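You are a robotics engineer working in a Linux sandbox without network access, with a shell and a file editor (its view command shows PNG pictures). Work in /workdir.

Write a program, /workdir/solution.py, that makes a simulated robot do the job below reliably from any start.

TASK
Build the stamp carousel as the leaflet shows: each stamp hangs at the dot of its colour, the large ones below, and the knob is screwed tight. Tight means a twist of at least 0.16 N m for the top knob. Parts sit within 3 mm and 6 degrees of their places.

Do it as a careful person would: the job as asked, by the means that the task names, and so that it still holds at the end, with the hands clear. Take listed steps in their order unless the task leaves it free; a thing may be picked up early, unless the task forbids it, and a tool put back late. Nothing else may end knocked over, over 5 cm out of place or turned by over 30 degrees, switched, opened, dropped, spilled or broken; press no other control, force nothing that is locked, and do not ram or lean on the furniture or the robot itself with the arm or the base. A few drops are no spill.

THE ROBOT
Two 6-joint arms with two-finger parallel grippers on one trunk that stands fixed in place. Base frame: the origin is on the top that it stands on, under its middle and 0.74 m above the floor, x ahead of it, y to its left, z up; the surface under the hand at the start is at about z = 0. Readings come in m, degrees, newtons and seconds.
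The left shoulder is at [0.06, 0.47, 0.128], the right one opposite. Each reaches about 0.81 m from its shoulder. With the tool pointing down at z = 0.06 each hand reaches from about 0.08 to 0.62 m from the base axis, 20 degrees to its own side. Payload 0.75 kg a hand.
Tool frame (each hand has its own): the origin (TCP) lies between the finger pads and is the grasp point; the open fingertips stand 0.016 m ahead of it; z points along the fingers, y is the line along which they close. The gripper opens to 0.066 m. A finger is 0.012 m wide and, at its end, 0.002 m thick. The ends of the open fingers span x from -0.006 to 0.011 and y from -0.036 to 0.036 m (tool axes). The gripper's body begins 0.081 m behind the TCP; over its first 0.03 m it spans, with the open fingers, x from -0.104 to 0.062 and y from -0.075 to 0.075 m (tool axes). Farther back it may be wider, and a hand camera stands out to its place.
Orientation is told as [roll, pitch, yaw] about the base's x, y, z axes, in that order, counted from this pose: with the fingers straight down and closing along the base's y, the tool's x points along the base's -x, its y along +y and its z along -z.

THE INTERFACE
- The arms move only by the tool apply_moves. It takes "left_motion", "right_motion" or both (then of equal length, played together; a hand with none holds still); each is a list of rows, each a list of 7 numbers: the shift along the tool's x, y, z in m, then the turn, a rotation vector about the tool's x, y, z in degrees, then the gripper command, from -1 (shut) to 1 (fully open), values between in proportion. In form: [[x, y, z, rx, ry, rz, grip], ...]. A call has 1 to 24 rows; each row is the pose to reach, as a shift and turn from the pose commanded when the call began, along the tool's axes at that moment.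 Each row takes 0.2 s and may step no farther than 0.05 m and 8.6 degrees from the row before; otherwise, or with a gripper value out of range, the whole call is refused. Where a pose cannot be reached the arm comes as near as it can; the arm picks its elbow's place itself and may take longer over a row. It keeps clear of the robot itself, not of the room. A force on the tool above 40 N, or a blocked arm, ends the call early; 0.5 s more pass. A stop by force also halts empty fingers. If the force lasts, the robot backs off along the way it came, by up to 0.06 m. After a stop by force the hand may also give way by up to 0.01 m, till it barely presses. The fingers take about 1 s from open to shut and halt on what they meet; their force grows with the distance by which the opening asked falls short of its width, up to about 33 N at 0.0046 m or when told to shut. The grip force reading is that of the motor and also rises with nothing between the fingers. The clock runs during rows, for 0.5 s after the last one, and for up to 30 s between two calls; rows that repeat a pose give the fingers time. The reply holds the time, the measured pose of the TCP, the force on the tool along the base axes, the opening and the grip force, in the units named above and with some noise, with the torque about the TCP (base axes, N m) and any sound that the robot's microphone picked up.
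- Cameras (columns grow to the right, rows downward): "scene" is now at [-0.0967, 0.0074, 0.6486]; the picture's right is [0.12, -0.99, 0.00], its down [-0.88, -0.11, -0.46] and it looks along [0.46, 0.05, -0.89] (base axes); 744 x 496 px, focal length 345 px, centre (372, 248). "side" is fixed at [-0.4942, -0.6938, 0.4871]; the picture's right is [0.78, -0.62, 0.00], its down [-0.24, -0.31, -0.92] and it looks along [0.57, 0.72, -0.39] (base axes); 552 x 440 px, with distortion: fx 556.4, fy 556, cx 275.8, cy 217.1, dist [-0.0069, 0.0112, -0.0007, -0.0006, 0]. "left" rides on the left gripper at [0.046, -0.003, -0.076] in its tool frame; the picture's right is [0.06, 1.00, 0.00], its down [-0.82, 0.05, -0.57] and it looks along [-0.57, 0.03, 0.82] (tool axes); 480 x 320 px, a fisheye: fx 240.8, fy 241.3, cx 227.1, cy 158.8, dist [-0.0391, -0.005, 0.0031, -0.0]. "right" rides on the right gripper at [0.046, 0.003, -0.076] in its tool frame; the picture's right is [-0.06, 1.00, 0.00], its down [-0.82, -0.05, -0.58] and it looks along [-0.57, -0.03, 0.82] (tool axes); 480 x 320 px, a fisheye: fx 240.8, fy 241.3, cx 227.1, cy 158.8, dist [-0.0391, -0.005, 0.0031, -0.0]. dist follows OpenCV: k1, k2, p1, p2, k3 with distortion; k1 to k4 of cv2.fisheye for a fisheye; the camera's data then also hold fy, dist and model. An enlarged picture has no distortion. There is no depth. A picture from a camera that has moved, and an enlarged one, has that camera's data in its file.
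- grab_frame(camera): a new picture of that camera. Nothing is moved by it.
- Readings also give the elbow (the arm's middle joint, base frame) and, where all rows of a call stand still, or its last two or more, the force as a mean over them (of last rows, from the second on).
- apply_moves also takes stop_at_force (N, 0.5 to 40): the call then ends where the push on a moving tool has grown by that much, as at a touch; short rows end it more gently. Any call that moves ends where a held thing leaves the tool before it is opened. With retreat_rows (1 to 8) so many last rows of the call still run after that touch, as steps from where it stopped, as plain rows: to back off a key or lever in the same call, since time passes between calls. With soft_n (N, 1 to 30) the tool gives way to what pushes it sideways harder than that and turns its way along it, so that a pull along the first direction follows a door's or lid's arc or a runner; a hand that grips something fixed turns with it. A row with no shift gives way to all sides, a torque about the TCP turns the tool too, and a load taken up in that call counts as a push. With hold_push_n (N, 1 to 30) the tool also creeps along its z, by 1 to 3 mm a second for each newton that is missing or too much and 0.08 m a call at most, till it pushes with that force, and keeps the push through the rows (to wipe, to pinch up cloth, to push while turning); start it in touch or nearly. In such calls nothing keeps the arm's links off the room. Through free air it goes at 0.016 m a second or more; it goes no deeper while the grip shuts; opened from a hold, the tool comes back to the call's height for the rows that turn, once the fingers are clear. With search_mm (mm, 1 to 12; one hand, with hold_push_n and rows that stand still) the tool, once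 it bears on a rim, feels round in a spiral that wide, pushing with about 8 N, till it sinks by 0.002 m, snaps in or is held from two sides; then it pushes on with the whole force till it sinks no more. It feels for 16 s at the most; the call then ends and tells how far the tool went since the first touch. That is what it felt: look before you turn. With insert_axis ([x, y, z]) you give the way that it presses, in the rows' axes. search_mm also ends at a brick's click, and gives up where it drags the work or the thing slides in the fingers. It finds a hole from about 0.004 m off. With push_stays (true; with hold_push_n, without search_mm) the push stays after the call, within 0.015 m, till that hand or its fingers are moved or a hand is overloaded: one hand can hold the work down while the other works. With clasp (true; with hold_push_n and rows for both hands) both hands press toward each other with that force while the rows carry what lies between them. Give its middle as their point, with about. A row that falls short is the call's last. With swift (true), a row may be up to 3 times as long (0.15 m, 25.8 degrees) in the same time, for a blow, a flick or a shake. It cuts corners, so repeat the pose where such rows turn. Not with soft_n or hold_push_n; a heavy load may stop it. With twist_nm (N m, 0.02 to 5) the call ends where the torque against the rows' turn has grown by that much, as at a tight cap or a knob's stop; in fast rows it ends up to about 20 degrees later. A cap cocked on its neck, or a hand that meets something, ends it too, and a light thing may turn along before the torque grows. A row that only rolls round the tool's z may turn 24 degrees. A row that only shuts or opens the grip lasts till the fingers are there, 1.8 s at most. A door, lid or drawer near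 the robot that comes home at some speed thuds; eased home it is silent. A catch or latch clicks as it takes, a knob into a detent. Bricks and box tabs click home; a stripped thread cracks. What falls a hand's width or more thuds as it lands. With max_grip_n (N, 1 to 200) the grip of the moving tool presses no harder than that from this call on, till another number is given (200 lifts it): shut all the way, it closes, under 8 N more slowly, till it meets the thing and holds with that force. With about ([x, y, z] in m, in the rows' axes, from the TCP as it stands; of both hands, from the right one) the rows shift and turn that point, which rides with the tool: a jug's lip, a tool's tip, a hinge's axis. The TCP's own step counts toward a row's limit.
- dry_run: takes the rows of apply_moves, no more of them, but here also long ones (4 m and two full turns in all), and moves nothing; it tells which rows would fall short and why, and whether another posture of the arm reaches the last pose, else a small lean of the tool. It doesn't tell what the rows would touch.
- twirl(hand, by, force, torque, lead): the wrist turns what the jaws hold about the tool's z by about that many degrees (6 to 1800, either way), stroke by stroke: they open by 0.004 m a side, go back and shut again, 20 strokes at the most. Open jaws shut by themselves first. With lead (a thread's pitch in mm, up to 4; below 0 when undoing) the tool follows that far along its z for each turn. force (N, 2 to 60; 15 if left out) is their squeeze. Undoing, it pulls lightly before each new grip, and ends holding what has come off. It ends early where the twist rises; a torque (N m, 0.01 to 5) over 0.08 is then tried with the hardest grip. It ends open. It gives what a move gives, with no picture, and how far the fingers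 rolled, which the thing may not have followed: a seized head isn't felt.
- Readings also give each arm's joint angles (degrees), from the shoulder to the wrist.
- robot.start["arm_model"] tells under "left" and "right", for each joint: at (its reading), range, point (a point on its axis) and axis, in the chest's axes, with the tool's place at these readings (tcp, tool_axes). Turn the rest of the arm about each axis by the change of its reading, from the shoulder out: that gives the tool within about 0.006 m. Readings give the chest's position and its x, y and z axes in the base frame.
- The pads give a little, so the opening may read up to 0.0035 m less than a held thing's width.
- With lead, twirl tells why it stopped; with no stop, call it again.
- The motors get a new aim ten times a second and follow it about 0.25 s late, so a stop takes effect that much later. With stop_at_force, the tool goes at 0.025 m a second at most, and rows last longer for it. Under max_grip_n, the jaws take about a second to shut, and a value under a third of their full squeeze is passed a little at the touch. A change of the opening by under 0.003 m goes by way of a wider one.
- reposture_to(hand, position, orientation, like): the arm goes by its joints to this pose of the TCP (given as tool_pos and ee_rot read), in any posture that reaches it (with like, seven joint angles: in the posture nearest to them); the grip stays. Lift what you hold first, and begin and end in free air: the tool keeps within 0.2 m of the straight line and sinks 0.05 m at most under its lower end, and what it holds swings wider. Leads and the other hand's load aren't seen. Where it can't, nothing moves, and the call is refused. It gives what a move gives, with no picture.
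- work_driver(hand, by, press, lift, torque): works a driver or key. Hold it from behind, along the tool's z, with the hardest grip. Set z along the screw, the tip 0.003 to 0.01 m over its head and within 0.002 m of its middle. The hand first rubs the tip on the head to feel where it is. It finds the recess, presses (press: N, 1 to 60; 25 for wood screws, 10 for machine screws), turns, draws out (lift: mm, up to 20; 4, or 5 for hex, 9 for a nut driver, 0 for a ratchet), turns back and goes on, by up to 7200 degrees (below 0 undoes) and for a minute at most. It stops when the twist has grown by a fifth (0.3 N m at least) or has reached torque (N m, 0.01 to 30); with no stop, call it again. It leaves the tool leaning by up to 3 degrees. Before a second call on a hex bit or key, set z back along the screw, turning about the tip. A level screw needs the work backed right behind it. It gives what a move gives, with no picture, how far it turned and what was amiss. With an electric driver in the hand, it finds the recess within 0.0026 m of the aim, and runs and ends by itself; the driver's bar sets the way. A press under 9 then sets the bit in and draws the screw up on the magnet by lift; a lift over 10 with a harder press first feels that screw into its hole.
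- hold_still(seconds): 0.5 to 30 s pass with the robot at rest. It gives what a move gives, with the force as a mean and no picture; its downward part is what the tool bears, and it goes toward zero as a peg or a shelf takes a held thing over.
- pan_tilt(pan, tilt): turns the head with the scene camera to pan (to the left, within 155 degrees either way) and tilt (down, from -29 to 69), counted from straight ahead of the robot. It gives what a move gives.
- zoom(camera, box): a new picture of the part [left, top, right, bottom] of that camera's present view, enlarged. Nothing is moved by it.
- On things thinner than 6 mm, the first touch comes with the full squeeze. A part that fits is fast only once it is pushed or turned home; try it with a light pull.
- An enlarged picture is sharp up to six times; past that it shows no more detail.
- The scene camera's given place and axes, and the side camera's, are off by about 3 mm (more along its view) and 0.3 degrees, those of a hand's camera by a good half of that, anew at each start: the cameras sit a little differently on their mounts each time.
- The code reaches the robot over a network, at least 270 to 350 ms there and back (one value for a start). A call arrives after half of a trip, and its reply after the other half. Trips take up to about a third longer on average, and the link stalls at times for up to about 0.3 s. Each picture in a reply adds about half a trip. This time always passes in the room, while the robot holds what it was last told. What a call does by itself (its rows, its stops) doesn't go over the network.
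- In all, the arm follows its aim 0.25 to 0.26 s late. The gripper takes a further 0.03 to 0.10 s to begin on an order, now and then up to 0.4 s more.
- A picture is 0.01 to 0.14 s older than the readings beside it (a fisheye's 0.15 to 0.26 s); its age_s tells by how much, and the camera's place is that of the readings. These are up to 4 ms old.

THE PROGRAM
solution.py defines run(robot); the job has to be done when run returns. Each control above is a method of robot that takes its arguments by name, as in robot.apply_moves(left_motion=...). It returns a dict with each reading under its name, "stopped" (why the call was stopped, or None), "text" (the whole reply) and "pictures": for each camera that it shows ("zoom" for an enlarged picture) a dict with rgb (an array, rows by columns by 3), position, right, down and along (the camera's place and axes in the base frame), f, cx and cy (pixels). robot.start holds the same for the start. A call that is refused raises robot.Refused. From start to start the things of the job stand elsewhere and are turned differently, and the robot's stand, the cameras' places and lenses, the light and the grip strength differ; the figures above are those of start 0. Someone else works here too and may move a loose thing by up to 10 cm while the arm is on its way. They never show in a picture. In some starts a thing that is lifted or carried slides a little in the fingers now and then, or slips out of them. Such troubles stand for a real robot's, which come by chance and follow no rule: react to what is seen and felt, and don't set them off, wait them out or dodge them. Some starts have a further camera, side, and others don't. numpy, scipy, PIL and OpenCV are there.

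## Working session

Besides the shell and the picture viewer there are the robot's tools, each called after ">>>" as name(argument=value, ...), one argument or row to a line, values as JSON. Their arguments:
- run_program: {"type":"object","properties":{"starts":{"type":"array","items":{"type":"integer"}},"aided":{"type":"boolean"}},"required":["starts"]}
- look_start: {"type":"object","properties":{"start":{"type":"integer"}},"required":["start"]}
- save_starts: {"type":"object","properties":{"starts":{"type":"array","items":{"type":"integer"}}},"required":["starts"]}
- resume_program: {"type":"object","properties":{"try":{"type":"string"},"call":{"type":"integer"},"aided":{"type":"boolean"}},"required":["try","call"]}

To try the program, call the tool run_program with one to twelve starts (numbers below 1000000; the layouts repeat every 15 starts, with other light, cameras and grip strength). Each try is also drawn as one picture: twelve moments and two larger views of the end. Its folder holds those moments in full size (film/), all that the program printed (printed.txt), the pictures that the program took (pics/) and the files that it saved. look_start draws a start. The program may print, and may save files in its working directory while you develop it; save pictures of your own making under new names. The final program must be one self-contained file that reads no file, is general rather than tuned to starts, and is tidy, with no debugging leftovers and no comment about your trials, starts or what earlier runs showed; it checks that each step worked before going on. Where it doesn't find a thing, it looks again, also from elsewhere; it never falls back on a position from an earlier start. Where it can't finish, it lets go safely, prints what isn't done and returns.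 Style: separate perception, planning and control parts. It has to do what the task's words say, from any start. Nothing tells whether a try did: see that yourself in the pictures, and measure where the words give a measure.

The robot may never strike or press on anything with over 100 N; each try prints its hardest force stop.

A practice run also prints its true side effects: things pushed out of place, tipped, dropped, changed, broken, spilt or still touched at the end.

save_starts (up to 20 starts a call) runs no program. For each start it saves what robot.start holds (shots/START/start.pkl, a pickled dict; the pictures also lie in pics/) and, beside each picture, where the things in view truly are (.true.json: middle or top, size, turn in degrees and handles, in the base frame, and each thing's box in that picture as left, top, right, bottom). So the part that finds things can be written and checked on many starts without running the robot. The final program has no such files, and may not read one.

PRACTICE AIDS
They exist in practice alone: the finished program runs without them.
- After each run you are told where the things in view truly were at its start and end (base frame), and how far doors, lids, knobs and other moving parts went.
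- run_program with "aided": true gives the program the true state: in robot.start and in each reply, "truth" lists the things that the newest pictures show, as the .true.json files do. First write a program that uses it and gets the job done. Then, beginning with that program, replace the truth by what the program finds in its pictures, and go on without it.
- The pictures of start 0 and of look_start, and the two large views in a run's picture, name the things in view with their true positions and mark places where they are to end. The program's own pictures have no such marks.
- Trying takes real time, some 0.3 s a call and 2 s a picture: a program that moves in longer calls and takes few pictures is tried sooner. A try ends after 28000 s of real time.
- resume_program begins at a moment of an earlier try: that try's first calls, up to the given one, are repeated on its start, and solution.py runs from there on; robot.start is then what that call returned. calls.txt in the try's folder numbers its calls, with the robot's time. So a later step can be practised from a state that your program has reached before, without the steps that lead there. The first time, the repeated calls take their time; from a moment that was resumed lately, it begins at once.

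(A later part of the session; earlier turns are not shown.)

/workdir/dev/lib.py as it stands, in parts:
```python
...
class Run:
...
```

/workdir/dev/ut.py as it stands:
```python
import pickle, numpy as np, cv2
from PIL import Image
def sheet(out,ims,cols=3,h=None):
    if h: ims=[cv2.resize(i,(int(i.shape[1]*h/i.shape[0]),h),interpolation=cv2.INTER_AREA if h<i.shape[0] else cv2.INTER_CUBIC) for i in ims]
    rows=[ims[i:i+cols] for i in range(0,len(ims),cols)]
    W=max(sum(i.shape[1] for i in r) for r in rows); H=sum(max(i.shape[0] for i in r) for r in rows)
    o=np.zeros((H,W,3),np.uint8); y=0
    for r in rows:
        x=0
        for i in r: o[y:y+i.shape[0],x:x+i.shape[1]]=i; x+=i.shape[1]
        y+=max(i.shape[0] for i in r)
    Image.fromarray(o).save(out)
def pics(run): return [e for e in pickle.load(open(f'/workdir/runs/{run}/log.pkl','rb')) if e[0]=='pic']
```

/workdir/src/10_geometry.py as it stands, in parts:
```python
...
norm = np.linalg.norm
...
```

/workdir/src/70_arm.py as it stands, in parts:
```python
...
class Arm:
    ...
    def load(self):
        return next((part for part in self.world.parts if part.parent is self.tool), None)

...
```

```bash
cd /workdir; grep -vE "fit |route|seen |grip|settle" runs/014_start1/log.txt | sed -e 's/F \[[^]]*\] //' | cut -c1-170 | tail -n +9
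```

```text
[327 542s]     UNSEEN foot left
[328 542s]     UNSEEN knob scene
[329 542s]     held knob left [ 0.  -0.  -0.5] [-0.2  0.2] 
[329 542s]     UNSEEN foot left
[330 542s]     UNSEEN knob scene
[332 548s]     glide miss [ 0.2 -0.6  1.1] w 26.2 load [141.4  -6.7 174.2] tilt 0.3 yaw 29.0 
[333 548s]     held knob left [-0.  -0.  -0.4] [-0.7  0.4] 
[333 548s] knob [ -0.4   0.  173.9] tilt 0.6 yaw 29.0
[336 551s] knob [ -0.3  -0.1 173.9] tilt 0.9 yaw 29.0
[339 557s] turned q6 79.3 cmd 80.2 T [-0.15, 0.03, 0.08] w 0.0265 tcp [141.01  -7.1  200.31] [-77.0, -96.0, -118.0, -93.0, -112.0]
[342 560s] knob [ -0.4  -0.1 173.6] tilt 1.1 yaw 29.0
[344 565s] turned q6 79.3 cmd 80.0 T [-0.11, -0.02, 0.06] w 0.0267 tcp [139.5   -7.87 200.07] [-77.0, -96.0, -118.0, -93.0, -112.0]
[347 568s] knob [ -0.4  -0.1 173.2] tilt 1.2 yaw 29.0
[350 574s] turned q6 79.5 cmd 80.4 T [0.02, 0.0, 0.13] w 0.0265 tcp [142.35  -5.85 198.02] [-77.0, -96.0, -118.0, -93.0, -112.0]
[353 578s] knob [ -0.4  -0.2 172.8] tilt 1.3 yaw 29.0
[356 584s] turned q6 79.3 cmd 80.2 T [-0.11, -0.07, 0.12] w 0.0267 tcp [141.07  -6.98 199.45] [-77.0, -96.0, -118.0, -93.0, -112.0]
[359 587s] knob [ -0.5  -0.1 172.3] tilt 1.3 yaw 29.0
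[363 594s] turned q6 80.3 cmd 80.8 T [0.05, 0.04, 0.12] w 0.0262 tcp [141.69  -6.67 197.3 ] [-77.0, -96.0, -118.0, -93.0, -112.0]
[366 598s] knob [ -0.5  -0.1 171.7] tilt 1.3 yaw 29.0
[369 604s] turned q6 79.7 cmd 80.4 T [-0.12, 0.05, 0.11] w 0.0267 tcp [139.64  -7.55 198.27] [-77.0, -96.0, -118.0, -93.0, -112.0]
[372 607s] knob [ -0.5  -0.1 171.2] tilt 1.3 yaw 29.0
[376 614s] turned q6 80.5 cmd 81.0 T [0.11, 0.04, 0.11] w 0.0265 tcp [141.27  -6.74 196.25] [-77.0, -96.0, -118.0, -93.0, -112.0]
[379 618s] knob [ -0.5  -0.1 170.6] tilt 1.4 yaw 29.0
[381 623s] turned q6 79.4 cmd 80.0 T [0.03, 0.13, 0.07] w 0.0262 tcp [140.97  -6.84 196.79] [-77.0, -96.0, -118.0, -93.0, -112.0]
[384 626s] knob [ -0.5  -0.2 170. ] tilt 1.4 yaw 29.0
[387 632s] turned q6 79.1 cmd 80.1 T [-0.1, 0.0, 0.13] w 0.0265 tcp [141.36  -6.75 193.73] [-77.0, -96.0, -118.0, -93.0, -112.0]
[390 636s] knob [ -0.5  -0.1 169.5] tilt 1.3 yaw 29.0
[393 642s] turned q6 79.6 cmd 80.6 T [0.12, 0.11, 0.16] w 0.0269 tcp [138.03  -8.34 195.99] [-77.0, -97.0, -118.0, -94.0, -112.0]
[396 645s] knob [ -0.4  -0.1 169.3] tilt 1.2 yaw 29.0
[399 651s] turned q6 79.4 cmd 80.3 T [-0.06, 0.03, 0.18] w 0.0267 tcp [143.8   -5.57 195.3 ] [-77.0, -97.0, -118.0, -94.0, -112.0]
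[402 654s] knob [ -0.3  -0.1 169.1] tilt 1.2 yaw 29.0
[405 661s] turned q6 79.4 cmd 80.4 T [-0.01, -0.04, 0.18] w 0.0267 tcp [137.61  -8.75 195.8 ] [-77.0, -97.0, -119.0, -94.0, -112.0]
[408 664s] knob [ -0.3  -0.2 169. ] tilt 1.3 yaw 29.0
[411 670s] turned q6 79.8 cmd 80.6 T [-0.06, -0.01, 0.15] w 0.0267 tcp [142.7   -5.86 195.21] [-78.0, -97.0, -119.0, -94.0, -112.0]
[414 673s] knob [ -0.3  -0.1 169. ] tilt 1.0 yaw 28.9
[415 675s] free q6 -57.5 cmd -57.0 T [0.02, 0.05, 0.07] w 0.0384 tcp [142.81  -6.41 195.85] [-78.0, -97.0, -119.0, -94.0, -112.0]
[416 676s] free q6 -54.4 cmd -54.0 T [0.01, -0.07, 0.09] w 0.0384 tcp [142.19  -6.59 195.95] [-78.0, -97.0, -119.0, -94.0, -112.0]
[417 677s] free q6 -51.5 cmd -51.0 T [0.07, 0.05, 0.11] w 0.0384 tcp [142.79  -6.38 196.06] [-78.0, -97.0, -119.0, -94.0, -112.0]
[418 678s] free q6 -48.3 cmd -48.0 T [0.1, 0.01, 0.08] w 0.0384 tcp [142.49  -5.36 196.11] [-78.0, -97.0, -119.0, -94.0, -112.0]
[419 679s] shut q6 -48.4 cmd -48.0 T [0.24, -0.01, 0.04] w 0.0258 tcp [142.36  -7.05 195.89] [-78.0, -97.0, -119.0, -94.0, -112.0]
[420 680s] step q6 -45.9 cmd -45.0 T [0.06, -0.18, 0.41] w 0.0258 tcp [142.16  -7.04 195.88] [-78.0, -98.0, -119.0, -94.0, -113.0]
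[421 681s] step q6 -43.3 cmd -42.0 T [0.1, 0.0, 0.41] w 0.0258 tcp [142.05  -7.03 195.89] [-78.0, -98.0, -119.0, -95.0, -113.0]
[422 682s] step q6 -40.3 cmd -39.0 T [0.04, 0.11, 0.4] w 0.0258 tcp [142.14  -7.23 195.89] [-78.0, -98.0, -119.0, -95.0, -113.0]
[423 683s] step q6 -37.0 cmd -36.0 T [-0.11, -0.15, 0.36] w 0.0258 tcp [142.34  -7.42 195.89] [-78.0, -98.0, -120.0, -95.0, -113.0]
[424 684s] step q6 -34.2 cmd -33.0 T [0.08, 0.03, 0.49] w 0.0258 tcp [142.24  -7.41 195.9 ] [-78.0, -98.0, -120.0, -95.0, -113.0]
[425 686s]   hold q6 -34.0 cmd -33.0 T [0.07, 0.08, 0.4] w 0.0258 tcp [142.13  -7.41 195.9 ] [-79.0, -98.0, -120.0, -95.0, -113.0]
[426 687s] step q6 -31.4 cmd -30.0 T [0.03, 0.04, 0.57] w 0.0258 tcp [142.03  -7.4  195.9 ] [-79.0, -98.0, -120.0, -95.0, -114.0]
[427 688s] step q6 -28.2 cmd -27.0 T [-0.01, 0.0, 0.67] w 0.0258 tcp [142.03  -7.4  195.9 ] [-79.0, -99.0, -120.0, -96.0, -114.0]
[428 689s] step q6 -25.6 cmd -24.0 T [0.0, 0.0, 0.66] w 0.0258 tcp [141.42  -6.99 195.88] [-81.0, -100.0, -122.0, -97.0, -115.0]
[429 690s] step q6 -22.3 cmd -21.0 T [-0.04, -0.08, 0.52] w 0.0255 tcp [141.12  -6.58 195.86] [-81.0, -101.0, -122.0, -97.0, -115.0]
[430 691s] step q6 -19.2 cmd -18.0 T [-0.21, -0.02, 0.53] w 0.0258 tcp [140.71  -6.18 196.05] [-83.0, -102.0, -123.0, -99.0, -117.0]
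[431 693s]   hold q6 -18.9 cmd -18.0 T [-0.21, 0.1, 0.37] w 0.0258 tcp [140.61  -5.97 196.03] [-83.0, -103.0, -123.0, -99.0, -117.0]
[432 694s] step q6 -16.1 cmd -15.0 T [-0.21, -0.07, 0.49] w 0.0258 tcp [140.01  -5.47 196.01] [-85.0, -104.0, -125.0, -100.0, -118.0]
[433 695s] step q6 -13.4 cmd -12.0 T [0.04, -0.04, 0.48] w 0.0258 tcp [140.1   -5.87 196.02] [-85.0, -104.0, -125.0, -100.0, -118.0]
[434 696s] step q6 -10.1 cmd -9.0 T [-0.14, -0.04, 0.28] w 0.0255 tcp [140.    -5.96 196.02] [-85.0, -105.0, -125.0, -100.0, -118.0]
[435 697s] step q6 -7.0 cmd -6.0 T [0.16, -0.08, 0.42] w 0.0258 tcp [139.69  -5.86 196.01] [-85.0, -105.0, -125.0, -101.0, -119.0]
[436 698s] step q6 -4.2 cmd -3.0 T [0.14, -0.08, 0.5] w 0.0258 tcp [139.69  -6.36 195.73] [-85.0, -105.0, -125.0, -101.0, -119.0]
[437 700s]   hold q6 -4.1 cmd -3.0 T [0.1, -0.05, 0.47] w 0.0258 tcp [139.69  -6.36 195.74] [-85.0, -105.0, -125.0, -101.0, -119.0]
[438 701s] step q6 -1.2 cmd -0.0 T [-0.14, 0.02, 0.48] w 0.0258 tcp [139.09  -5.15 195.89] [-87.0, -107.0, -127.0, -102.0, -120.0]
[439 702s] step q6 1.5 cmd 3.0 T [0.05, -0.09, 0.61] w 0.0258 tcp [139.09  -5.55 195.9 ] [-88.0, -107.0, -127.0, -102.0, -121.0]
[440 703s] step q6 4.3 cmd 6.0 T [0.02, -0.02, 0.65] w 0.0258 tcp [139.09  -5.85 196.02] [-88.0, -108.0, -127.0, -103.0, -121.0]
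[441 704s] step q6 7.8 cmd 9.0 T [0.13, -0.13, 0.57] w 0.0258 tcp [138.98  -6.54 195.84] [-88.0, -108.0, -128.0, -103.0, -121.0]
[442 705s] step q6 10.7 cmd 12.0 T [-0.09, 0.04, 0.48] w 0.0258 tcp [138.57  -6.04 195.82] [-88.0, -108.0, -128.0, -103.0, -121.0]
[443 706s]   hold q6 10.8 cmd 12.0 T [-0.1, 0.14, 0.45] w 0.0258 tcp [138.46  -6.14 195.83] [-89.0, -108.0, -128.0, -103.0, -121.0]
[444 708s] step q6 14.1 cmd 15.0 T [0.12, -0.08, 0.43] w 0.0258 tcp [138.16  -6.44 195.83] [-89.0, -108.0, -128.0, -103.0, -121.0]
[445 708s] step q6 17.0 cmd 18.0 T [-0.08, -0.06, 0.39] w 0.0255 tcp [137.97  -5.54 195.8 ] [-89.0, -108.0, -128.0, -103.0, -122.0]
[446 710s] open q6 17.9 cmd 18.0 T [0.11, 0.06, 0.06] w 0.0375 tcp [142.02  -5.56 195.72] [-89.0, -108.0, -128.0, -103.0, -122.0]
[447 710s]     UNSEEN small wheel left
[447 710s]     UNSEEN knob left
[447 710s] knob [ -0.3  -0.1 169. ] tilt 1.0 yaw 28.9
[449 713s] undo q6 15.9 cmd 15.0 T [0.13, 0.49, -0.42] w 0.0258 tcp [137.77  -5.13 195.99] [-89.0, -108.0, -128.0, -103.0, -122.0]
[450 714s] undo q6 13.0 cmd 12.0 T [0.08, 0.43, -0.42] w 0.0258 tcp [137.97  -5.13 195.99] [-89.0, -108.0, -128.0, -103.0, -122.0]
[451 715s] undo q6 9.8 cmd 9.0 T [0.03, 0.35, -0.37] w 0.0255 tcp [138.57  -5.14 196.  ] [-89.0, -108.0, -128.0, -103.0, -122.0]
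[452 716s] undo q6 6.9 cmd 6.0 T [0.08, 0.18, -0.34] w 0.0255 tcp [138.88  -5.14 196.  ] [-89.0, -108.0, -128.0, -103.0, -122.0]
[453 717s] undo q6 4.0 cmd 3.0 T [0.05, 0.1, -0.31] w 0.0255 tcp [139.08  -5.04 196.01] [-89.0, -108.0, -128.0, -103.0, -122.0]
[454 718s] undo q6 0.9 cmd -0.0 T [0.08, 0.14, -0.26] w 0.0255 tcp [139.28  -5.24 195.9 ] [-89.0, -108.0, -128.0, -103.0, -122.0]
[455 719s] undo q6 -2.3 cmd -3.0 T [-0.09, 0.1, -0.23] w 0.0255 tcp [139.49  -5.14 195.9 ] [-89.0, -108.0, -128.0, -103.0, -122.0]
[456 720s] undo q6 -5.4 cmd -6.0 T [-0.16, 0.13, -0.15] w 0.0255 tcp [139.79  -5.14 195.9 ] [-89.0, -108.0, -128.0, -103.0, -122.0]
[457 721s] undo q6 -8.6 cmd -9.0 T [-0.2, 0.17, -0.14] w 0.0255 tcp [139.99  -5.14 196.21] [-89.0, -108.0, -128.0, -103.0, -122.0]
[458 722s] undo q6 -11.4 cmd -12.0 T [-0.2, 0.08, -0.16] w 0.0255 tcp [140.3   -5.04 196.21] [-89.0, -108.0, -128.0, -103.0, -122.0]
[459 723s] undo q6 -14.6 cmd -15.0 T [-0.2, 0.23, -0.09] w 0.0255 tcp [140.4   -4.94 196.2 ] [-89.0, -108.0, -128.0, -103.0, -122.0]
[460 724s] undo q6 -17.5 cmd -18.0 T [-0.13, 0.08, -0.09] w 0.0255 tcp [140.5   -4.74 196.19] [-89.0, -108.0, -128.0, -103.0, -122.0]
[461 725s] undo q6 -20.7 cmd -21.0 T [-0.3, 0.41, -0.13] w 0.0255 tcp [140.71  -4.64 196.3 ] [-89.0, -108.0, -128.0, -103.0, -122.0]
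[462 726s] undo q6 -23.6 cmd -24.0 T [-0.28, 0.15, -0.09] w 0.0255 tcp [141.01  -4.54 196.29] [-89.0, -108.0, -128.0, -103.0, -122.0]
[463 727s] == end
[463 727s] cpu 7.445520611
```

```bash
cd /workdir/dev && cat > jumps.py <<'E'
from lib import *
for n in sys.argv[1:]:
    r=Run(n); last=r.start['truth']; print(n,last[3])
    for c,(name,kw,rep) in r.calls.items():
        T=rep.get('truth')
        if not T or len(T)!=len(last): continue
        for a,b in zip(last,T):
            d=norm(np.array(a['centre'])-b['centre'])
            if d>0.0025 and a['centre'][2]<0.04 and b['centre'][2]<0.04: print('  ',c,rep.get('clock'),a['name'],a['centre'],b['centre'],b['tilt'],rep.get('left_tool_pos'),rep.get('right_tool_pos'))
        last=T
E
python3 jumps.py 011_start0 011_start1 011_start3; grep -E "^\[(20[0-9]|21[0-9]|22[0-9]|23[0-9]|24[0-9]|25[0-5]) " ../runs/011_start1/log.txt | grep -v route | cut -c1-200
```

```text
011_start0 {'name': 'large stamp', 'centre': [0.138, -0.228, 0.035], 'size': [0.032, 0.032, 0.053], 'yaw': -88.0, 'tilt': 0, 'foot_top_z': [0.008, 0.061]}
   22 53.0 large wheel [0.141, 0.283, 0.018] [0.145, 0.277, 0.018] 0 [0.1409, -0.02, 0.2486] [0.2848, -0.3623, 0.1797]
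   22 53.0 long sleeve [0.137, 0.155, 0.037] [0.14, 0.149, 0.037] 0 [0.1409, -0.02, 0.2486] [0.2848, -0.3623, 0.1797]
   22 53.0 small wheel [0.024, 0.187, 0.018] [0.028, 0.182, 0.018] 0 [0.1409, -0.02, 0.2486] [0.2848, -0.3623, 0.1797]
   117 205.8 large stamp [0.071, -0.172, 0.035] [0.108, -0.214, 0.035] 0 [0.2831, 0.3667, 0.1806] [0.0107, -0.2348, 0.0921]
011_start1 {'name': 'large stamp', 'centre': [0.137, -0.222, 0.035], 'size': [0.032, 0.032, 0.053], 'yaw': -91.0, 'tilt': 0, 'foot_top_z': [0.008, 0.061]}
   21 47.0 large wheel [0.131, 0.268, 0.018] [0.135, 0.264, 0.018] 0 [0.1424, 0.0024, 0.2462] [0.2941, -0.3629, 0.1831]
   21 47.0 long sleeve [0.14, 0.141, 0.037] [0.143, 0.136, 0.037] 0 [0.1424, 0.0024, 0.2462] [0.2941, -0.3629, 0.1831]
   21 47.0 small wheel [0.025, 0.161, 0.018] [0.028, 0.157, 0.018] 0 [0.1424, 0.0024, 0.2462] [0.2941, -0.3629, 0.1831]
   73 125.8 large stamp [0.006, -0.279, 0.035] [0.009, -0.279, 0.035] 0 [0.2782, 0.3673, 0.18] [0.0067, -0.2723, 0.0632]
011_start3 {'name': 'large stamp', 'centre': [0.137, -0.195, 0.035], 'size': [0.032, 0.032, 0.053], 'yaw': -84.0, 'tilt': 0, 'foot_top_z': [0.008, 0.061]}
   23 52.1 large wheel [0.137, 0.287, 0.018] [0.141, 0.283, 0.018] 0 [0.1317, 0.02, 0.25] [0.2955, -0.3631, 0.1819]
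   23 52.1 long sleeve [0.151, 0.159, 0.037] [0.153, 0.156, 0.037] 0 [0.1317, 0.02, 0.25] [0.2955, -0.3631, 0.1819]
   23 52.1 small wheel [0.035, 0.176, 0.018] [0.038, 0.173, 0.018] 0 [0.1317, 0.02, 0.25] [0.2955, -0.3631, 0.1819]
[200 332s]     grip (0, 25) 22.8 F [3.7, -3.5, 0.5] w 18.9
[201 332s]       fit 143 scene FOOT 1 share 0.87 n 164 [-0.1 -0.   0.1] [-0.1 -0.  -0. ] chi 0 0.2s
[201 332s]     seen foot scene [140.2  -5.6   0.3] tilt 0.1 yaw -0.0 err [2.2 0.5 0.8] true tilt 0
[202 337s]     travel left [140.  -3. 258.] miss [1.6 0.5 0.1] q [-80.   5.  83.   0.  66.   3.] F [-0.4, 8.5, -3.9] w 18.6 load [141.9  -5.1 203.3] tilt 0.3 yaw -4.1 err [0.8 4.1 0.3] true tilt 1
[203 338s]     glide miss [ 0.2 -0.5  0. ] F [-0.2, -1.0, 3.7] w 18.6 load [140.1  -5.6 188.3] tilt 0.3 yaw -4.3 err [1.3 3.3 0.3] true tilt 1
[204 338s]       fit 144 left LONG_SLEEVE 1 share 0.98 n 121 [ 1.  -2.1  0.7] [ 0.1 -0.9  0. ] chi 4 0.1s
[204 338s]     held long sleeve left [-0.7  0.1  0.1] [-26.7  -0.5] err [1.  2.2 1.2] true tilt 1
[204 338s]       fit 145 left FOOT 1 share 0.83 n 103 [-1.8  0.3 -0. ] [-0.1  0.2  0. ] chi 1 0.1s
[204 338s]     seen foot left [140.2  -5.7   0.3] tilt 0.1 yaw -0.0 err [2.2 0.5 0.8] true tilt 0
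[205 338s]       fit 146 scene LONG_SLEEVE 1 share 0.97 n 68 [-0.  -1.2 -0.4] [ 0.6 -0.2  0. ] chi 2 0.1s
[205 338s]     held long sleeve scene [-0.9  0.   0.7] [-26.9  -0.6] err [1.9 0.8 0.5] true tilt 1
[206 340s]     settle 1 [-0.7 -0.5 -2. ] trim [ 0.05 -0.1   0.01 -0.08  0.09  0.09]
[207 340s]       fit 147 left LONG_SLEEVE 1 share 0.95 n 117 [-0.   0.1  0.2] [ 0.4 -0.1  0. ] chi 0 0.1s
[207 340s]     held long sleeve left [-1.   0.   0.7] [-27.   -0.7] err [1.5 1.1 0.4] true tilt 1
[207 340s]       fit 148 left FOOT 1 share 0.83 n 85 [-0.1 -0.1  0. ] [-0.   0.1  0. ] chi 0 0.0s
[207 340s]     seen foot left [140.2  -5.8   0.3] tilt 0.1 yaw -0.0 err [2.2 0.4 0.8] true tilt 0
[208 340s]       fit 149 scene LONG_SLEEVE 1 share 1.00 n 64 [ 0.4 -0.1 -0.3] [ 0.2 -0.2  0. ] chi 0 0.1s
[208 340s]     held long sleeve scene [-1.1 -0.   0.7] [-27.   -0.8] err [1.7 1.  0.5] true tilt 1
[209 342s]     settle 1 [-0.4  0.2 -0.1] trim [ 0.03 -0.09  0.04 -0.04  0.03  0.05]
[210 344s]     glide miss [-0.2 -0.3  1. ] F [0.7, -7.8, 2.3] w 18.6 load [140.   -5.7 175.2] tilt 0.2 yaw -4.3 err [3.1 0.2 0.2] true tilt 1
[211 346s]     grip (0, 6) 7.9 F [1.8, -9.4, 1.7] w 19.1 load [141.1  -5.8 173.8] tilt 0.1 yaw -4.2 err [3.  0.2 0.8] true tilt 1
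[212 347s]     glide miss [ 0.  -0.6  0.4] F [0.4, -0.7, 3.8] w 19.1 load [140.3  -6.4 160.5] tilt 0.3 yaw -4.5 err [2.3 0.7 0.5] true tilt 1
[213 348s]     glide miss [ 0.2 -0.3 -0.1] F [1.2, -1.1, 3.2] w 19.1 load [140.4  -6.  146.7] tilt 0.1 yaw -4.4 err [2.5 1.1 0.7] true tilt 1
[214 350s]     glide miss [ 0.5 -0.3  1.3] F [0.4, 0.2, 3.9] w 18.9 load [140.7  -6.  118.2] tilt 0.1 yaw -4.3 err [ 2.8  0.  -0.8] true tilt 1
[215 352s]     glide miss [0.9 0.3 0.1] F [1.3, -0.3, 3.8] w 18.9 load [141.3  -5.5  93.4] tilt 0.2 yaw -4.3 err [ 2.3  0.6 -0.6] true tilt 0
[216 354s]     grip (0.0348,) 0.1 F [-1.4, 4.4, 0.4] w 35.0 load [140.3  -4.   90.4] tilt 0.5 yaw -4.5 err [2.4 1.8 0.4] true tilt 0
[217 356s]     glide miss [ 0.4 -0.6 -0.5] F [1.6, -7.5, -0.1] w 35.0
[218 360s]     travel left [287. 364. 180.] miss [-0.6 -0.3  0.4] q [-25. -20. 119.  -0.  83.   3.] F [5.3, -3.4, 2.0] w 35.0
[219 360s]       fit 150 scene LONG_SLEEVE 1 share 0.93 n 136 [-1.2  0.3  2.1] [-0.1 -0.  -0. ] chi 1 0.1s
[219 360s]     seen long sleeve scene [140.1  -5.5  90.2] tilt 0.1 yaw -4.5 err [2.1 0.6 0.2] true tilt 0
[219 360s] == thread small wheel
[219 360s] == take left small wheel
[220 364s]     travel left [ 27. 163.  63.] miss [ 0.3 -0.9  0.9] q [-95. -10. 138.  -0.  35.   3.] F [0.6, -1.0, 3.7] w 35.0
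[221 364s]       fit 151 left SMALL_WHEEL 1 share 0.90 n 367 [ 2.6 -0.1  0.4] [-0.1 -0.  -0.1] chi 6 0.1s
[221 364s]     seen small wheel left [ 28.4 161.    7.9] tilt 0.0 yaw 67.2 err [ 1.5  3.2 -0.1] true tilt 0
[222 366s]     glide miss [ 0.6 -1.1  0.2] F [-2.0, -1.3, 3.2] w 35.0
[223 368s]     grip (0, 25) 22.0 F [-0.5, 0.5, 5.4] w 18.9
[224 368s]       fit 152 scene FOOT 1 share 0.83 n 110 [ 0.1 -0.   0.1] [-0.  0. -0.] chi 0 0.2s
[224 368s]     seen foot scene [140.9  -6.2   0.2] tilt 0.1 yaw -0.0 err [ 2.9 -0.1  0.7] true tilt 0
[225 374s]     travel left [141.  -5. 228.] miss [ 0.9  0.9 -0.1] q [-80.  11.  79.  -0.  73.   3.] F [-1.3, 8.2, -3.7] w 18.9 load [141.7  -4.9 203.1] tilt 0.1 yaw 82.8 err [2.7 1.2 0.1] true tilt 0
[226 375s]     glide miss [ 1.  -0.6 -0.9] F [1.1, -0.8, 3.7] w 18.9 load [141.9  -6.5 187.4] tilt 0.1 yaw 82.8 err [2.9 0.6 0.4] true tilt 0
[227 375s]       fit 153 left SMALL_WHEEL 1 share 0.85 n 246 [ 0.1 -1.   0.3] [-0.2 -0.  -0.2] chi 1 0.1s
[227 375s]     held small wheel left [-0.4 -0.1 -0.1] [-19.4  -0. ] err [1.8 0.7 0.2] true tilt 0
[227 375s]       fit 154 left FOOT 1 share 0.00 n 0 [0. 0. 0.] [0. 0. 0.] chi 0 0.0s
[227 375s]     UNSEEN foot left
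[228 375s]       fit 155 scene SMALL_WHEEL 1 share 0.96 n 164 [ 0.2 -0.5  0.7] [ 0.1 -0.1 -0.2] chi 1 0.1s
[228 375s]     held small wheel scene [-0.5 -0.1 -0. ] [-19.5  -0.1] err [2.2 0.2 0.4] true tilt 0
[230 378s]     settle 2 [ 0.1 -0.3  0.8] trim [ 0.01 -0.11  0.08 -0.06 -0.    0.04]
[231 378s]       fit 156 left SMALL_WHEEL 1 share 0.87 n 248 [-0. -0. -0.] [-0.  0.  0.] chi 0 0.1s
[231 378s]     held small wheel left [-0.5 -0.1 -0. ] [-19.4  -0. ] err [1.8 0.6 0.3] true tilt 0
[231 378s]       fit 157 left FOOT 1 share 0.00 n 0 [0. 0. 0.] [0. 0. 0.] chi 0 0.0s
[231 378s]     UNSEEN foot left
[232 378s]       fit 158 scene SMALL_WHEEL 1 share 0.93 n 154 [0.2 0.  0.8] [-0.  -0.2 -0.1] chi 1 0.1s
[232 378s]     held small wheel scene [-0.5 -0.1 -0.1] [-19.4  -0.1] err [2.2 0.6 0.6] true tilt 0
[233 381s]     glide miss [-0.5 -0.4 -0.4] F [-0.6, -0.2, 3.5] w 18.9 load [140.4  -6.2 173.8] tilt 0.2 yaw 82.6 err [ 3.4 -0.1  0.8] true tilt 0
[234 382s]     grip (0, 6) 7.5 F [-0.5, -1.9, 3.0] w 19.3 load [140.   -6.7 172.9] tilt 0.1 yaw 82.5 err [ 3.  -0.6  0.9] true tilt 0
[235 384s]     glide miss [ 0.5 -0.8  0. ] F [-0.6, -1.0, 1.8] w 19.3 load [141.2  -6.7 159.2] tilt 0.1 yaw 82.5 err [ 3.3 -0.6  1.2] true tilt 3
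[236 385s]     glide miss [ 0.7 -0.6  0.9] F [1.6, -0.5, 5.4] w 19.3 load [141.5  -6.6 152.1] tilt 0.1 yaw 82.6 err [ 2.5 -0.4  0.1] true tilt 3
[237 386s]     grip (0.0345,) 0.1 F [-1.0, 1.2, 1.0] w 34.3 load [140.8  -6.1 150. ] tilt 0.2 yaw 82.7 err [ 1.9 -0.   2. ] true tilt 0
[238 388s]     glide miss [ 1.5 -0.1 -0.3] F [2.4, -8.8, 1.8] w 34.3
[239 392s]     travel left [287. 364. 180.] miss [-0.9 -1.   0.2] q [-25. -20. 119.  -0.  83.   3.] F [4.3, -2.6, 1.6] w 34.3
[240 392s]       fit 159 scene SMALL_WHEEL 1 share 0.93 n 425 [-0.6 -0.2  1.4] [-0.  0. -1.] chi 0 0.2s
[240 392s]     seen small wheel scene [140.8  -6.1 148.2] tilt 0.1 yaw 81.7 err [1.9 0.  0.2] true tilt 0
[240 392s] == hang_next small wheel
[240 392s] == take right white small stamp
[241 397s]     travel right [   5. -337.   92.] miss [0.1 0.2 0.6] q [114. -47. 154.  -2.  62.   3.] F [-0.8, 4.2, 2.8] w 31.7
[242 397s]       fit 160 right SMALL_STAMP 1 share 0.79 n 102 [0.7 1.4 1.9] [-0.1  0.2 -0. ] chi 4 0.1s
[242 397s]     seen white small stamp right [   4.7 -336.9    8.3] tilt 0.0 yaw -0.0 err [-1.3  1.1 -0.2] true tilt 0
[243 399s]     glide miss [-0.5  0.1  1.3] F [-0.7, -0.3, 4.0] w 31.7
[244 400s]     settle 1 [0.7 0.3 0.8] trim [ 0.03 -0.02  0.11  0.01 -0.15  0.03]
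[245 402s]     grip (0, 25) 24.2 F [3.1, -0.3, 2.8] w 15.6
[246 406s]     travel right [ 93. -55. 182.] miss [ 0.2 -0.9 -0.7] q [88.  5. 94. -4. 70. 12.] F [-1.0, -8.6, -3.0] w 15.6 load [ 93.4 -55.6 127.1] tilt 0.1 yaw -35.4 err [ 1.4 -0.6  0.6] true tilt 0
[247 406s]       fit 161 right SMALL_STAMP 1 share 0.86 n 87 [0.2 0.1 1.1] [-0.  -0.2 -0. ] chi 1 0.1s
[247 406s]     held white small stamp right [-1.1 -0.  -0.9] [-10.1   0. ] err [2.3 0.2 0.6] true tilt 0
[247 406s]       fit 162 right SMALL_WHEEL 1 share 0.92 n 107 [ 0.4 -0.2  0.2] [-0.2  0.  -0.1] chi 0 0.1s
[247 406s]     seen small wheel right [140.8  -6.1 148.2] tilt 0.2 yaw 81.6 err [1.8 0.1 0.2] true tilt 0
[248 408s]     glide miss [-0.1 -0.6 -0.5] F [-1.1, -8.9, -3.8] w 15.6 load [100.9 -47.5 127.4] tilt 0.3 yaw -35.5 err [ 0.9 -0.4  0.9] true tilt 1
[249 412s]     glide miss [-0.7  0.5  0.1] F [0.3, -0.8, 2.9] w 15.6 load [158.  -39.5 124.9] tilt 0.1 yaw -35.5 err [ 0.9 -0.6  0.4] true tilt 0
[250 412s]       fit 163 right SMALL_STAMP 1 share 0.90 n 62 [-0.1 -0.3  0.6] [-0.   0.1 -0. ] chi 0 0.1s
[250 412s]     held white small stamp right [-1.  -0.  -1.1] [-10.2  -0. ] err [ 2.1 -0.7  0.4] true tilt 0
[250 412s]       fit 164 right SMALL_WHEEL 1 share 0.94 n 156 [ 0.4 -0.1 -0. ] [-0.3  0.2  0.2] chi 1 0.1s
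[250 412s]     seen small wheel right [140.9  -6.1 148.2] tilt 0.3 yaw 153.8 err [1.8 0.  0.2] true tilt 0
[251 414s]     glide miss [-1.   0.4  1.1] F [0.1, 0.0, 4.4] w 15.6 load [157.7 -39.3 119.9] tilt 0.2 yaw -35.5 err [ 0.7 -1.4  0.4] true tilt 0
[252 416s]     grip (0.0318,) 0.1 F [-0.8, -1.1, -1.2] w 31.5 load [157.9 -39.8 119.6] tilt 0.1 yaw -35.5 err [-0.2 -1.8 -0.9] true tilt 0
[253 417s]     glide miss [ 0.3  0.4 -1.7] F [0.2, 0.2, -5.4] w 31.5
[254 417s]       fit 165 right SMALL_WHEEL 1 share 0.85 n 180 [-0.1 -0.3  0. ] [0.  0.1 1.9] chi 3 0.1s
[254 417s]     seen small wheel right [140.8  -6.2 148.2] tilt 0.3 yaw 155.4 err [ 2.7 -0.1  0.2] true tilt 0
[254 417s]       fit 166 right SMALL_STAMP 1 share 0.93 n 96 [0.7 0.8 1.3] [0.6 0.2 0.1] chi 1 0.1s
[254 417s]     hung white small stamp right rad/tan/z [-0.3  0.   1.4] tilt 0.9 err [ 1.3 -0.7 -0.2] true tilt 0
[255 417s]       fit 167 scene SMALL_WHEEL 1 share 0.92 n 360 [-0.8  0.6  1.6] [-0.1  0.1  0.1] chi 1 0.1s
[255 417s]     seen small wheel scene [140.8  -5.7 148.2] tilt 0.3 yaw 155.5 err [2.7 0.4 0.2] true tilt 0
[255 417s]       fit 168 scene SMALL_STAMP 1 share 0.00 n 0 [0. 0. 0.] [0. 0. 0.] chi 0 0.0s
[255 417s]     UNSEEN white small stamp scene
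[255 417s] == hang_next small wheel
[255 417s] == take right blue small stamp
```

```bash
cd /workdir/dev && python3 - <<'E'
from lib import *
import os
seen=set()
for d in sorted(os.listdir('../runs')):
    if not os.path.exists(f'../runs/{d}/rec.pkl'): continue
    r=Run(d)
    for c,(name,kw,rep) in r.calls.items():
        ex={k:v for k,v in rep.items() if k not in ('text','truth','clock') and not k.startswith(('left_','right_','chest','head')) and v is not None and 'joints allow' not in k}
        key=(name,tuple(ex))
        if key not in seen: seen.add(key); print(d,c,name,str(ex)[:500])
for st in range(15):
    s=pickle.load(open(f'../shots/{st}/start.pkl','rb'))
    import json
    T=json.load(open(glob.glob(f'../shots/{st}/pics/*scene.true.json')[0]))
    T=T if isinstance(T,list) else T.get('things',T)
    print(st,sorted(round(float(np.hypot(t['centre'][0]-.06,t['centre'][1]+.47)),3) for t in T if 'stamp' in t['name'])[:2],[round(float(np.hypot(t['centre'][0]-.06,t['centre'][1]-.47)),3) for t in T if 'foot' in t['name']])
E
grep -rhi "short" ../runs/00[2-6]*/printed.txt | grep -vi sleeve | head -5 | cut -c1-400
```

```text
007_start1 1 zoom {'0.94 times; it has an f, cx and cy of its own': ''}
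007_start1 2 zoom {'0.95 times; it has an f, cx and cy of its own': ''}
007_start1 3 apply_moves {}
007_start1 4 reposture_to {}
007_start1 5 grab_frame {'taken': ''}
007_start1 7 zoom {'2.90 times; it has an f, cx and cy of its own': ''}
007_start1 14 zoom {'2.77 times; it has an f, cx and cy of its own': ''}
007_start1 20 zoom {'2.81 times; it has an f, cx and cy of its own': ''}
007_start1 23 zoom {'2.76 times; it has an f, cx and cy of its own': ''}
007_start1 25 zoom {'2.59 times; it has an f, cx and cy of its own': ''}
007_start1 32 zoom {'2.50 times; it has an f, cx and cy of its own': ''}
007_start1 33 zoom {'6.00 times; it has an f, cx and cy of its own': ''}
007_start1 34 zoom {'5.98 times; it has an f, cx and cy of its own': ''}
007_start1 49 zoom {'4.76 times; it has an f, cx and cy of its own': ''}
007_start1 53 zoom {'4.09 times; it has an f, cx and cy of its own': ''}
007_start1 73 zoom {'2.31 times; it has an f, cx and cy of its own': ''}
007_start1 75 zoom {'2.14 times; it has an f, cx and cy of its own': ''}
007_start1 78 zoom {'2.16 times; it has an f, cx and cy of its own': ''}
008_start0 1 pan_tilt {}
008_start0 3 zoom {'2.92 times; it has an f, cx and cy of its own': ''}
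008_start0 4 zoom {'2.74 times; it has an f, cx and cy of its own': ''}
008_start0 6 zoom {'2.94 times; it has an f, cx and cy of its own': ''}
008_start0 7 zoom {'2.06 times; it has an f, cx and cy of its own': ''}
008_start10 3 zoom {'3.40 times; it has an f, cx and cy of its own': ''}
008_start10 4 zoom {'3.18 times; it has an f, cx and cy of its own': ''}
008_start10 6 zoom {'3.41 times; it has an f, cx and cy of its own': ''}
008_start10 7 zoom {'2.03 times; it has an f, cx and cy of its own': ''}
008_start12 3 zoom {'2.71 times; it has an f, cx and cy of its own': ''}
008_start12 4 zoom {'2.54 times; it has an f, cx and cy of its own': ''}
008_start12 7 zoom {'2.84 times; it has an f, cx and cy of its own': ''}
008_start13 3 zoom {'3.57 times; it has an f, cx and cy of its own': ''}
008_start13 4 zoom {'3.35 times; it has an f, cx and cy of its own': ''}
008_start13 5 zoom {'3.56 times; it has an f, cx and cy of its own': ''}
008_start13 6 zoom {'3.58 times; it has an f, cx and cy of its own': ''}
008_start13 7 zoom {'1.95 times; it has an f, cx and cy of its own': ''}
008_start14 3 zoom {'3.62 times; it has an f, cx and cy of its own': ''}
008_start14 6 zoom {'3.65 times; it has an f, cx and cy of its own': ''}
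008_start14 7 zoom {'2.47 times; it has an f, cx and cy of its own': ''}
008_start2 3 zoom {'2.62 times; it has an f, cx and cy of its own': ''}
008_start2 4 zoom {'2.46 times; it has an f, cx and cy of its own': ''}
008_start2 6 zoom {'2.64 times; it has an f, cx and cy of its own': ''}
008_start2 7 zoom {'1.51 times; it has an f, cx and cy of its own': ''}
008_start3 3 zoom {'3.49 times; it has an f, cx and cy of its own': ''}
008_start3 4 zoom {'3.26 times; it has an f, cx and cy of its own': ''}
008_start3 6 zoom {'3.51 times; it has an f, cx and cy of its own': ''}
008_start3 7 zoom {'2.72 times; it has an f, cx and cy of its own': ''}
008_start4 3 zoom {'3.07 times; it has an f, cx and cy of its own': ''}
008_start4 4 zoom {'2.87 times; it has an f, cx and cy of its own': ''}
008_start4 6 zoom {'3.08 times; it has an f, cx and cy of its own': ''}
008_start5 3 zoom {'2.99 times; it has an f, cx and cy of its own': ''}
008_start5 4 zoom {'2.80 times; it has an f, cx and cy of its own': ''}
008_start5 6 zoom {'3.00 times; it has an f, cx and cy of its own': ''}
008_start5 7 zoom {'2.63 times; it has an f, cx and cy of its own': ''}
008_start7 4 zoom {'2.58 times; it has an f, cx and cy of its own': ''}
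008_start7 7 zoom {'1.92 times; it has an f, cx and cy of its own': ''}
008_start8 4 zoom {'2.60 times; it has an f, cx and cy of its own': ''}
008_start8 7 zoom {'1.89 times; it has an f, cx and cy of its own': ''}
008_start9 3 zoom {'2.98 times; it has an f, cx and cy of its own': ''}
008_start9 4 zoom {'2.79 times; it has an f, cx and cy of its own': ''}
008_start9 5 zoom {'2.97 times; it has an f, cx and cy of its own': ''}
008_start9 7 zoom {'2.67 times; it has an f, cx and cy of its own': ''}
011_start0 5 zoom {'2.95 times; it has an f, cx and cy of its own': ''}
011_start0 17 zoom {'2.89 times; it has an f, cx and cy of its own': ''}
011_start0 24 zoom {'1.82 times; it has an f, cx and cy of its own': ''}
011_start0 28 zoom {'1.85 times; it has an f, cx and cy of its own': ''}
011_start0 51 zoom {'1.67 times; it has an f, cx and cy of its own': ''}
011_start0 52 zoom {'4.51 times; it has an f, cx and cy of its own': ''}
011_start0 54 zoom {'1.70 times; it has an f, cx and cy of its own': ''}
011_start0 65 zoom {'5.28 times; it has an f, cx and cy of its own': ''}
011_start0 67 zoom {'3.24 times; it has an f, cx and cy of its own': ''}
011_start0 72 zoom {'1.47 times; it has an f, cx and cy of its own': ''}
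011_start0 75 zoom {'1.63 times; it has an f, cx and cy of its own': ''}
011_start0 80 zoom {'5.57 times; it has an f, cx and cy of its own': ''}
011_start0 97 zoom {'1.87 times; it has an f, cx and cy of its own': ''}
011_start0 98 zoom {'5.64 times; it has an f, cx and cy of its own': ''}
011_start0 100 zoom {'3.22 times; it has an f, cx and cy of its own': ''}
011_start0 107 zoom {'1.48 times; it has an f, cx and cy of its own': ''}
011_start0 116 zoom {'5.68 times; it has an f, cx and cy of its own': ''}
011_start0 118 zoom {'3.23 times; it has an f, cx and cy of its own': ''}
011_start0 123 zoom {'1.46 times; it has an f, cx and cy of its own': ''}
011_start0 126 zoom {'1.64 times; it has an f, cx and cy of its own': ''}
011_start0 135 zoom {'3.16 times; it has an f, cx and cy of its own': ''}
011_start0 151 zoom {'1.88 times; it has an f, cx and cy of its own': ''}
011_start0 154 zoom {'3.19 times; it has an f, cx and cy of its own': ''}
011_start1 3 zoom {'2.55 times; it has an f, cx and cy of its own': ''}
011_start1 17 zoom {'3.03 times; it has an f, cx and cy of its own': ''}
011_start1 20 zoom {'5.77 times; it has an f, cx and cy of its own': ''}
011_start1 23 zoom {'1.94 times; it has an f, cx and cy of its own': ''}
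011_start1 27 zoom {'2.00 times; it has an f, cx and cy of its own': ''}
011_start1 47 zoom {'5.72 times; it has an f, cx and cy of its own': ''}
011_start1 50 zoom {'1.61 times; it has an f, cx and cy of its own': ''}
011_start1 51 zoom {'4.20 times; it has an f, cx and cy of its own': ''}
011_start1 54 zoom {'1.68 times; it has an f, cx and cy of its own': ''}
011_start1 55 zoom {'4.18 times; it has an f, cx and cy of its own': ''}
011_start1 67 zoom {'4.86 times; it has an f, cx and cy of its own': ''}
011_start1 75 zoom {'1.43 times; it has an f, cx and cy of its own': ''}
011_start1 82 zoom {'1.90 times; it has an f, cx and cy of its own': ''}
011_start1 83 zoom {'5.17 times; it has an f, cx and cy of its own': ''}
011_start1 93 zoom {'1.62 times; it has an f, cx and cy of its own': ''}
011_start1 99 zoom {'5.20 times; it has an f, cx and cy of its own': ''}
011_start1 106 zoom {'1.42 times; it has an f, cx and cy of its own': ''}
011_start1 109 zoom {'1.60 times; it has an f, cx and cy of its own': ''}
011_start1 114 zoom {'5.24 times; it has an f, cx and cy of its own': ''}
011_start1 116 zoom {'3.17 times; it has an f, cx and cy of its own': ''}
011_start1 121 zoom {'1.44 times; it has an f, cx and cy of its own': ''}
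011_start1 130 zoom {'5.22 times; it has an f, cx and cy of its own': ''}
011_start1 164 zoom {'3.14 times; it has an f, cx and cy of its own': ''}
011_start1 188 zoom {'1.57 times; it has an f, cx and cy of its own': ''}
011_start1 193 zoom {'1.84 times; it has an f, cx and cy of its own': ''}
011_start1 204 zoom {'2.26 times; it has an f, cx and cy of its own': ''}
011_start1 207 zoom {'2.10 times; it has an f, cx and cy of its own': ''}
011_start1 221 zoom {'1.59 times; it has an f, cx and cy of its own': ''}
011_start1 242 zoom {'3.68 times; it has an f, cx and cy of its own': ''}
011_start1 247 zoom {'1.83 times; it has an f, cx and cy of its own': ''}
011_start1 254 zoom {'2.33 times; it has an f, cx and cy of its own': ''}
011_start1 257 zoom {'3.66 times; it has an f, cx and cy of its own': ''}
011_start1 268 zoom {'2.35 times; it has an f, cx and cy of its own': ''}
011_start1 283 zoom {'2.39 times; it has an f, cx and cy of its own': ''}
011_start1 299 zoom {'2.36 times; it has an f, cx and cy of its own': ''}
011_start1 302 zoom {'3.67 times; it has an f, cx and cy of its own': ''}
011_start1 315 zoom {'2.37 times; it has an f, cx and cy of its own': ''}
011_start3 4 zoom {'3.53 times; it has an f, cx and cy of its own': ''}
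011_start3 5 zoom {'3.54 times; it has an f, cx and cy of its own': ''}
011_start3 17 zoom {'2.96 times; it has an f, cx and cy of its own': ''}
011_start3 25 zoom {'1.97 times; it has an f, cx and cy of its own': ''}
011_start3 28 zoom {'1.91 times; it has an f, cx and cy of its own': ''}
011_start3 52 zoom {'5.33 times; it has an f, cx and cy of its own': ''}
011_start3 55 zoom {'1.72 times; it has an f, cx and cy of its own': ''}
011_start3 56 zoom {'5.31 times; it has an f, cx and cy of its own': ''}
011_start3 70 zoom {'3.29 times; it has an f, cx and cy of its own': ''}
011_start3 75 zoom {'1.52 times; it has an f, cx and cy of its own': ''}
011_start3 78 zoom {'1.75 times; it has an f, cx and cy of its own': ''}
011_start3 82 zoom {'1.93 times; it has an f, cx and cy of its own': ''}
011_start3 85 zoom {'3.27 times; it has an f, cx and cy of its own': ''}
011_start3 90 zoom {'1.49 times; it has an f, cx and cy of its own': ''}
011_start3 93 zoom {'1.73 times; it has an f, cx and cy of its own': ''}
011_start3 100 zoom {'3.28 times; it has an f, cx and cy of its own': ''}
011_start3 119 zoom {'1.50 times; it has an f, cx and cy of its own': ''}
011_start3 135 zoom {'1.53 times; it has an f, cx and cy of its own': ''}
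011_start3 168 zoom {'1.54 times; it has an f, cx and cy of its own': ''}
011_start3 171 zoom {'1.76 times; it has an f, cx and cy of its own': ''}
011_start3 177 zoom {'1.98 times; it has an f, cx and cy of its own': ''}
011_start3 180 zoom {'3.33 times; it has an f, cx and cy of its own': ''}
011_start3 203 zoom {'2.20 times; it has an f, cx and cy of its own': ''}
011_start3 205 zoom {'2.17 times; it has an f, cx and cy of its own': ''}
011_start3 217 zoom {'1.56 times; it has an f, cx and cy of its own': ''}
011_start3 223 zoom {'1.69 times; it has an f, cx and cy of its own': ''}
011_start3 226 zoom {'1.65 times; it has an f, cx and cy of its own': ''}
011_start3 241 zoom {'1.96 times; it has an f, cx and cy of its own': ''}
011_start3 249 zoom {'2.49 times; it has an f, cx and cy of its own': ''}
011_start3 252 zoom {'3.80 times; it has an f, cx and cy of its own': ''}
011_start3 266 zoom {'3.74 times; it has an f, cx and cy of its own': ''}
011_start3 280 zoom {'3.72 times; it has an f, cx and cy of its own': ''}
011_start3 294 zoom {'3.77 times; it has an f, cx and cy of its own': ''}
012_start1 319 zoom {'3.97 times; it has an f, cx and cy of its own': ''}
012_start1 326 zoom {'2.18 times; it has an f, cx and cy of its own': ''}
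012_start1 337 zoom {'4.38 times; it has an f, cx and cy of its own': ''}
012_start1 338 twirl {'stopped': 'the force on the tool changed by as much as was asked; the commanded pose is now the measured one', 'fingers rolled': 151.0, 'strokes': 3}
012_start1 339 zoom {'2.15 times; it has an f, cx and cy of its own': ''}
013_start1 319 zoom {'3.94 times; it has an f, cx and cy of its own': ''}
013_start1 393 apply_moves {'stopped': 'stopped in row 4 (left hand): the torque grew by the amount asked; the commanded pose is now the measured one', 'stopped in row 4 (left hand)': 'the torque grew by the amount asked; the commanded pose is now the measured one'}
014_start1 319 zoom {'3.93 times; it has an f, cx and cy of its own': ''}
014_start1 329 zoom {'2.19 times; it has an f, cx and cy of its own': ''}
014_start1 390 zoom {'1.86 times; it has an f, cx and cy of its own': ''}
014_start1 425 hold_still {}
0 [0.124, 0.13] [0.501]
1 [0.132, 0.143] [0.482]
2 [0.137, 0.14] [0.52]
3 [0.152, 0.155] [0.459]
4 [0.14, 0.158] [0.455]
5 [0.145, 0.148] [0.468]
6 [0.128, 0.135] [0.514]
7 [0.148, 0.151] [0.502]
8 [0.144, 0.145] [0.469]
9 [0.124, 0.131] [0.525]
10 [0.132, 0.134] [0.486]
11 [0.141, 0.159] [0.493]
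12 [0.131, 0.133] [0.501]
13 [0.13, 0.133] [0.468]
14 [0.13, 0.133] [0.466]
```

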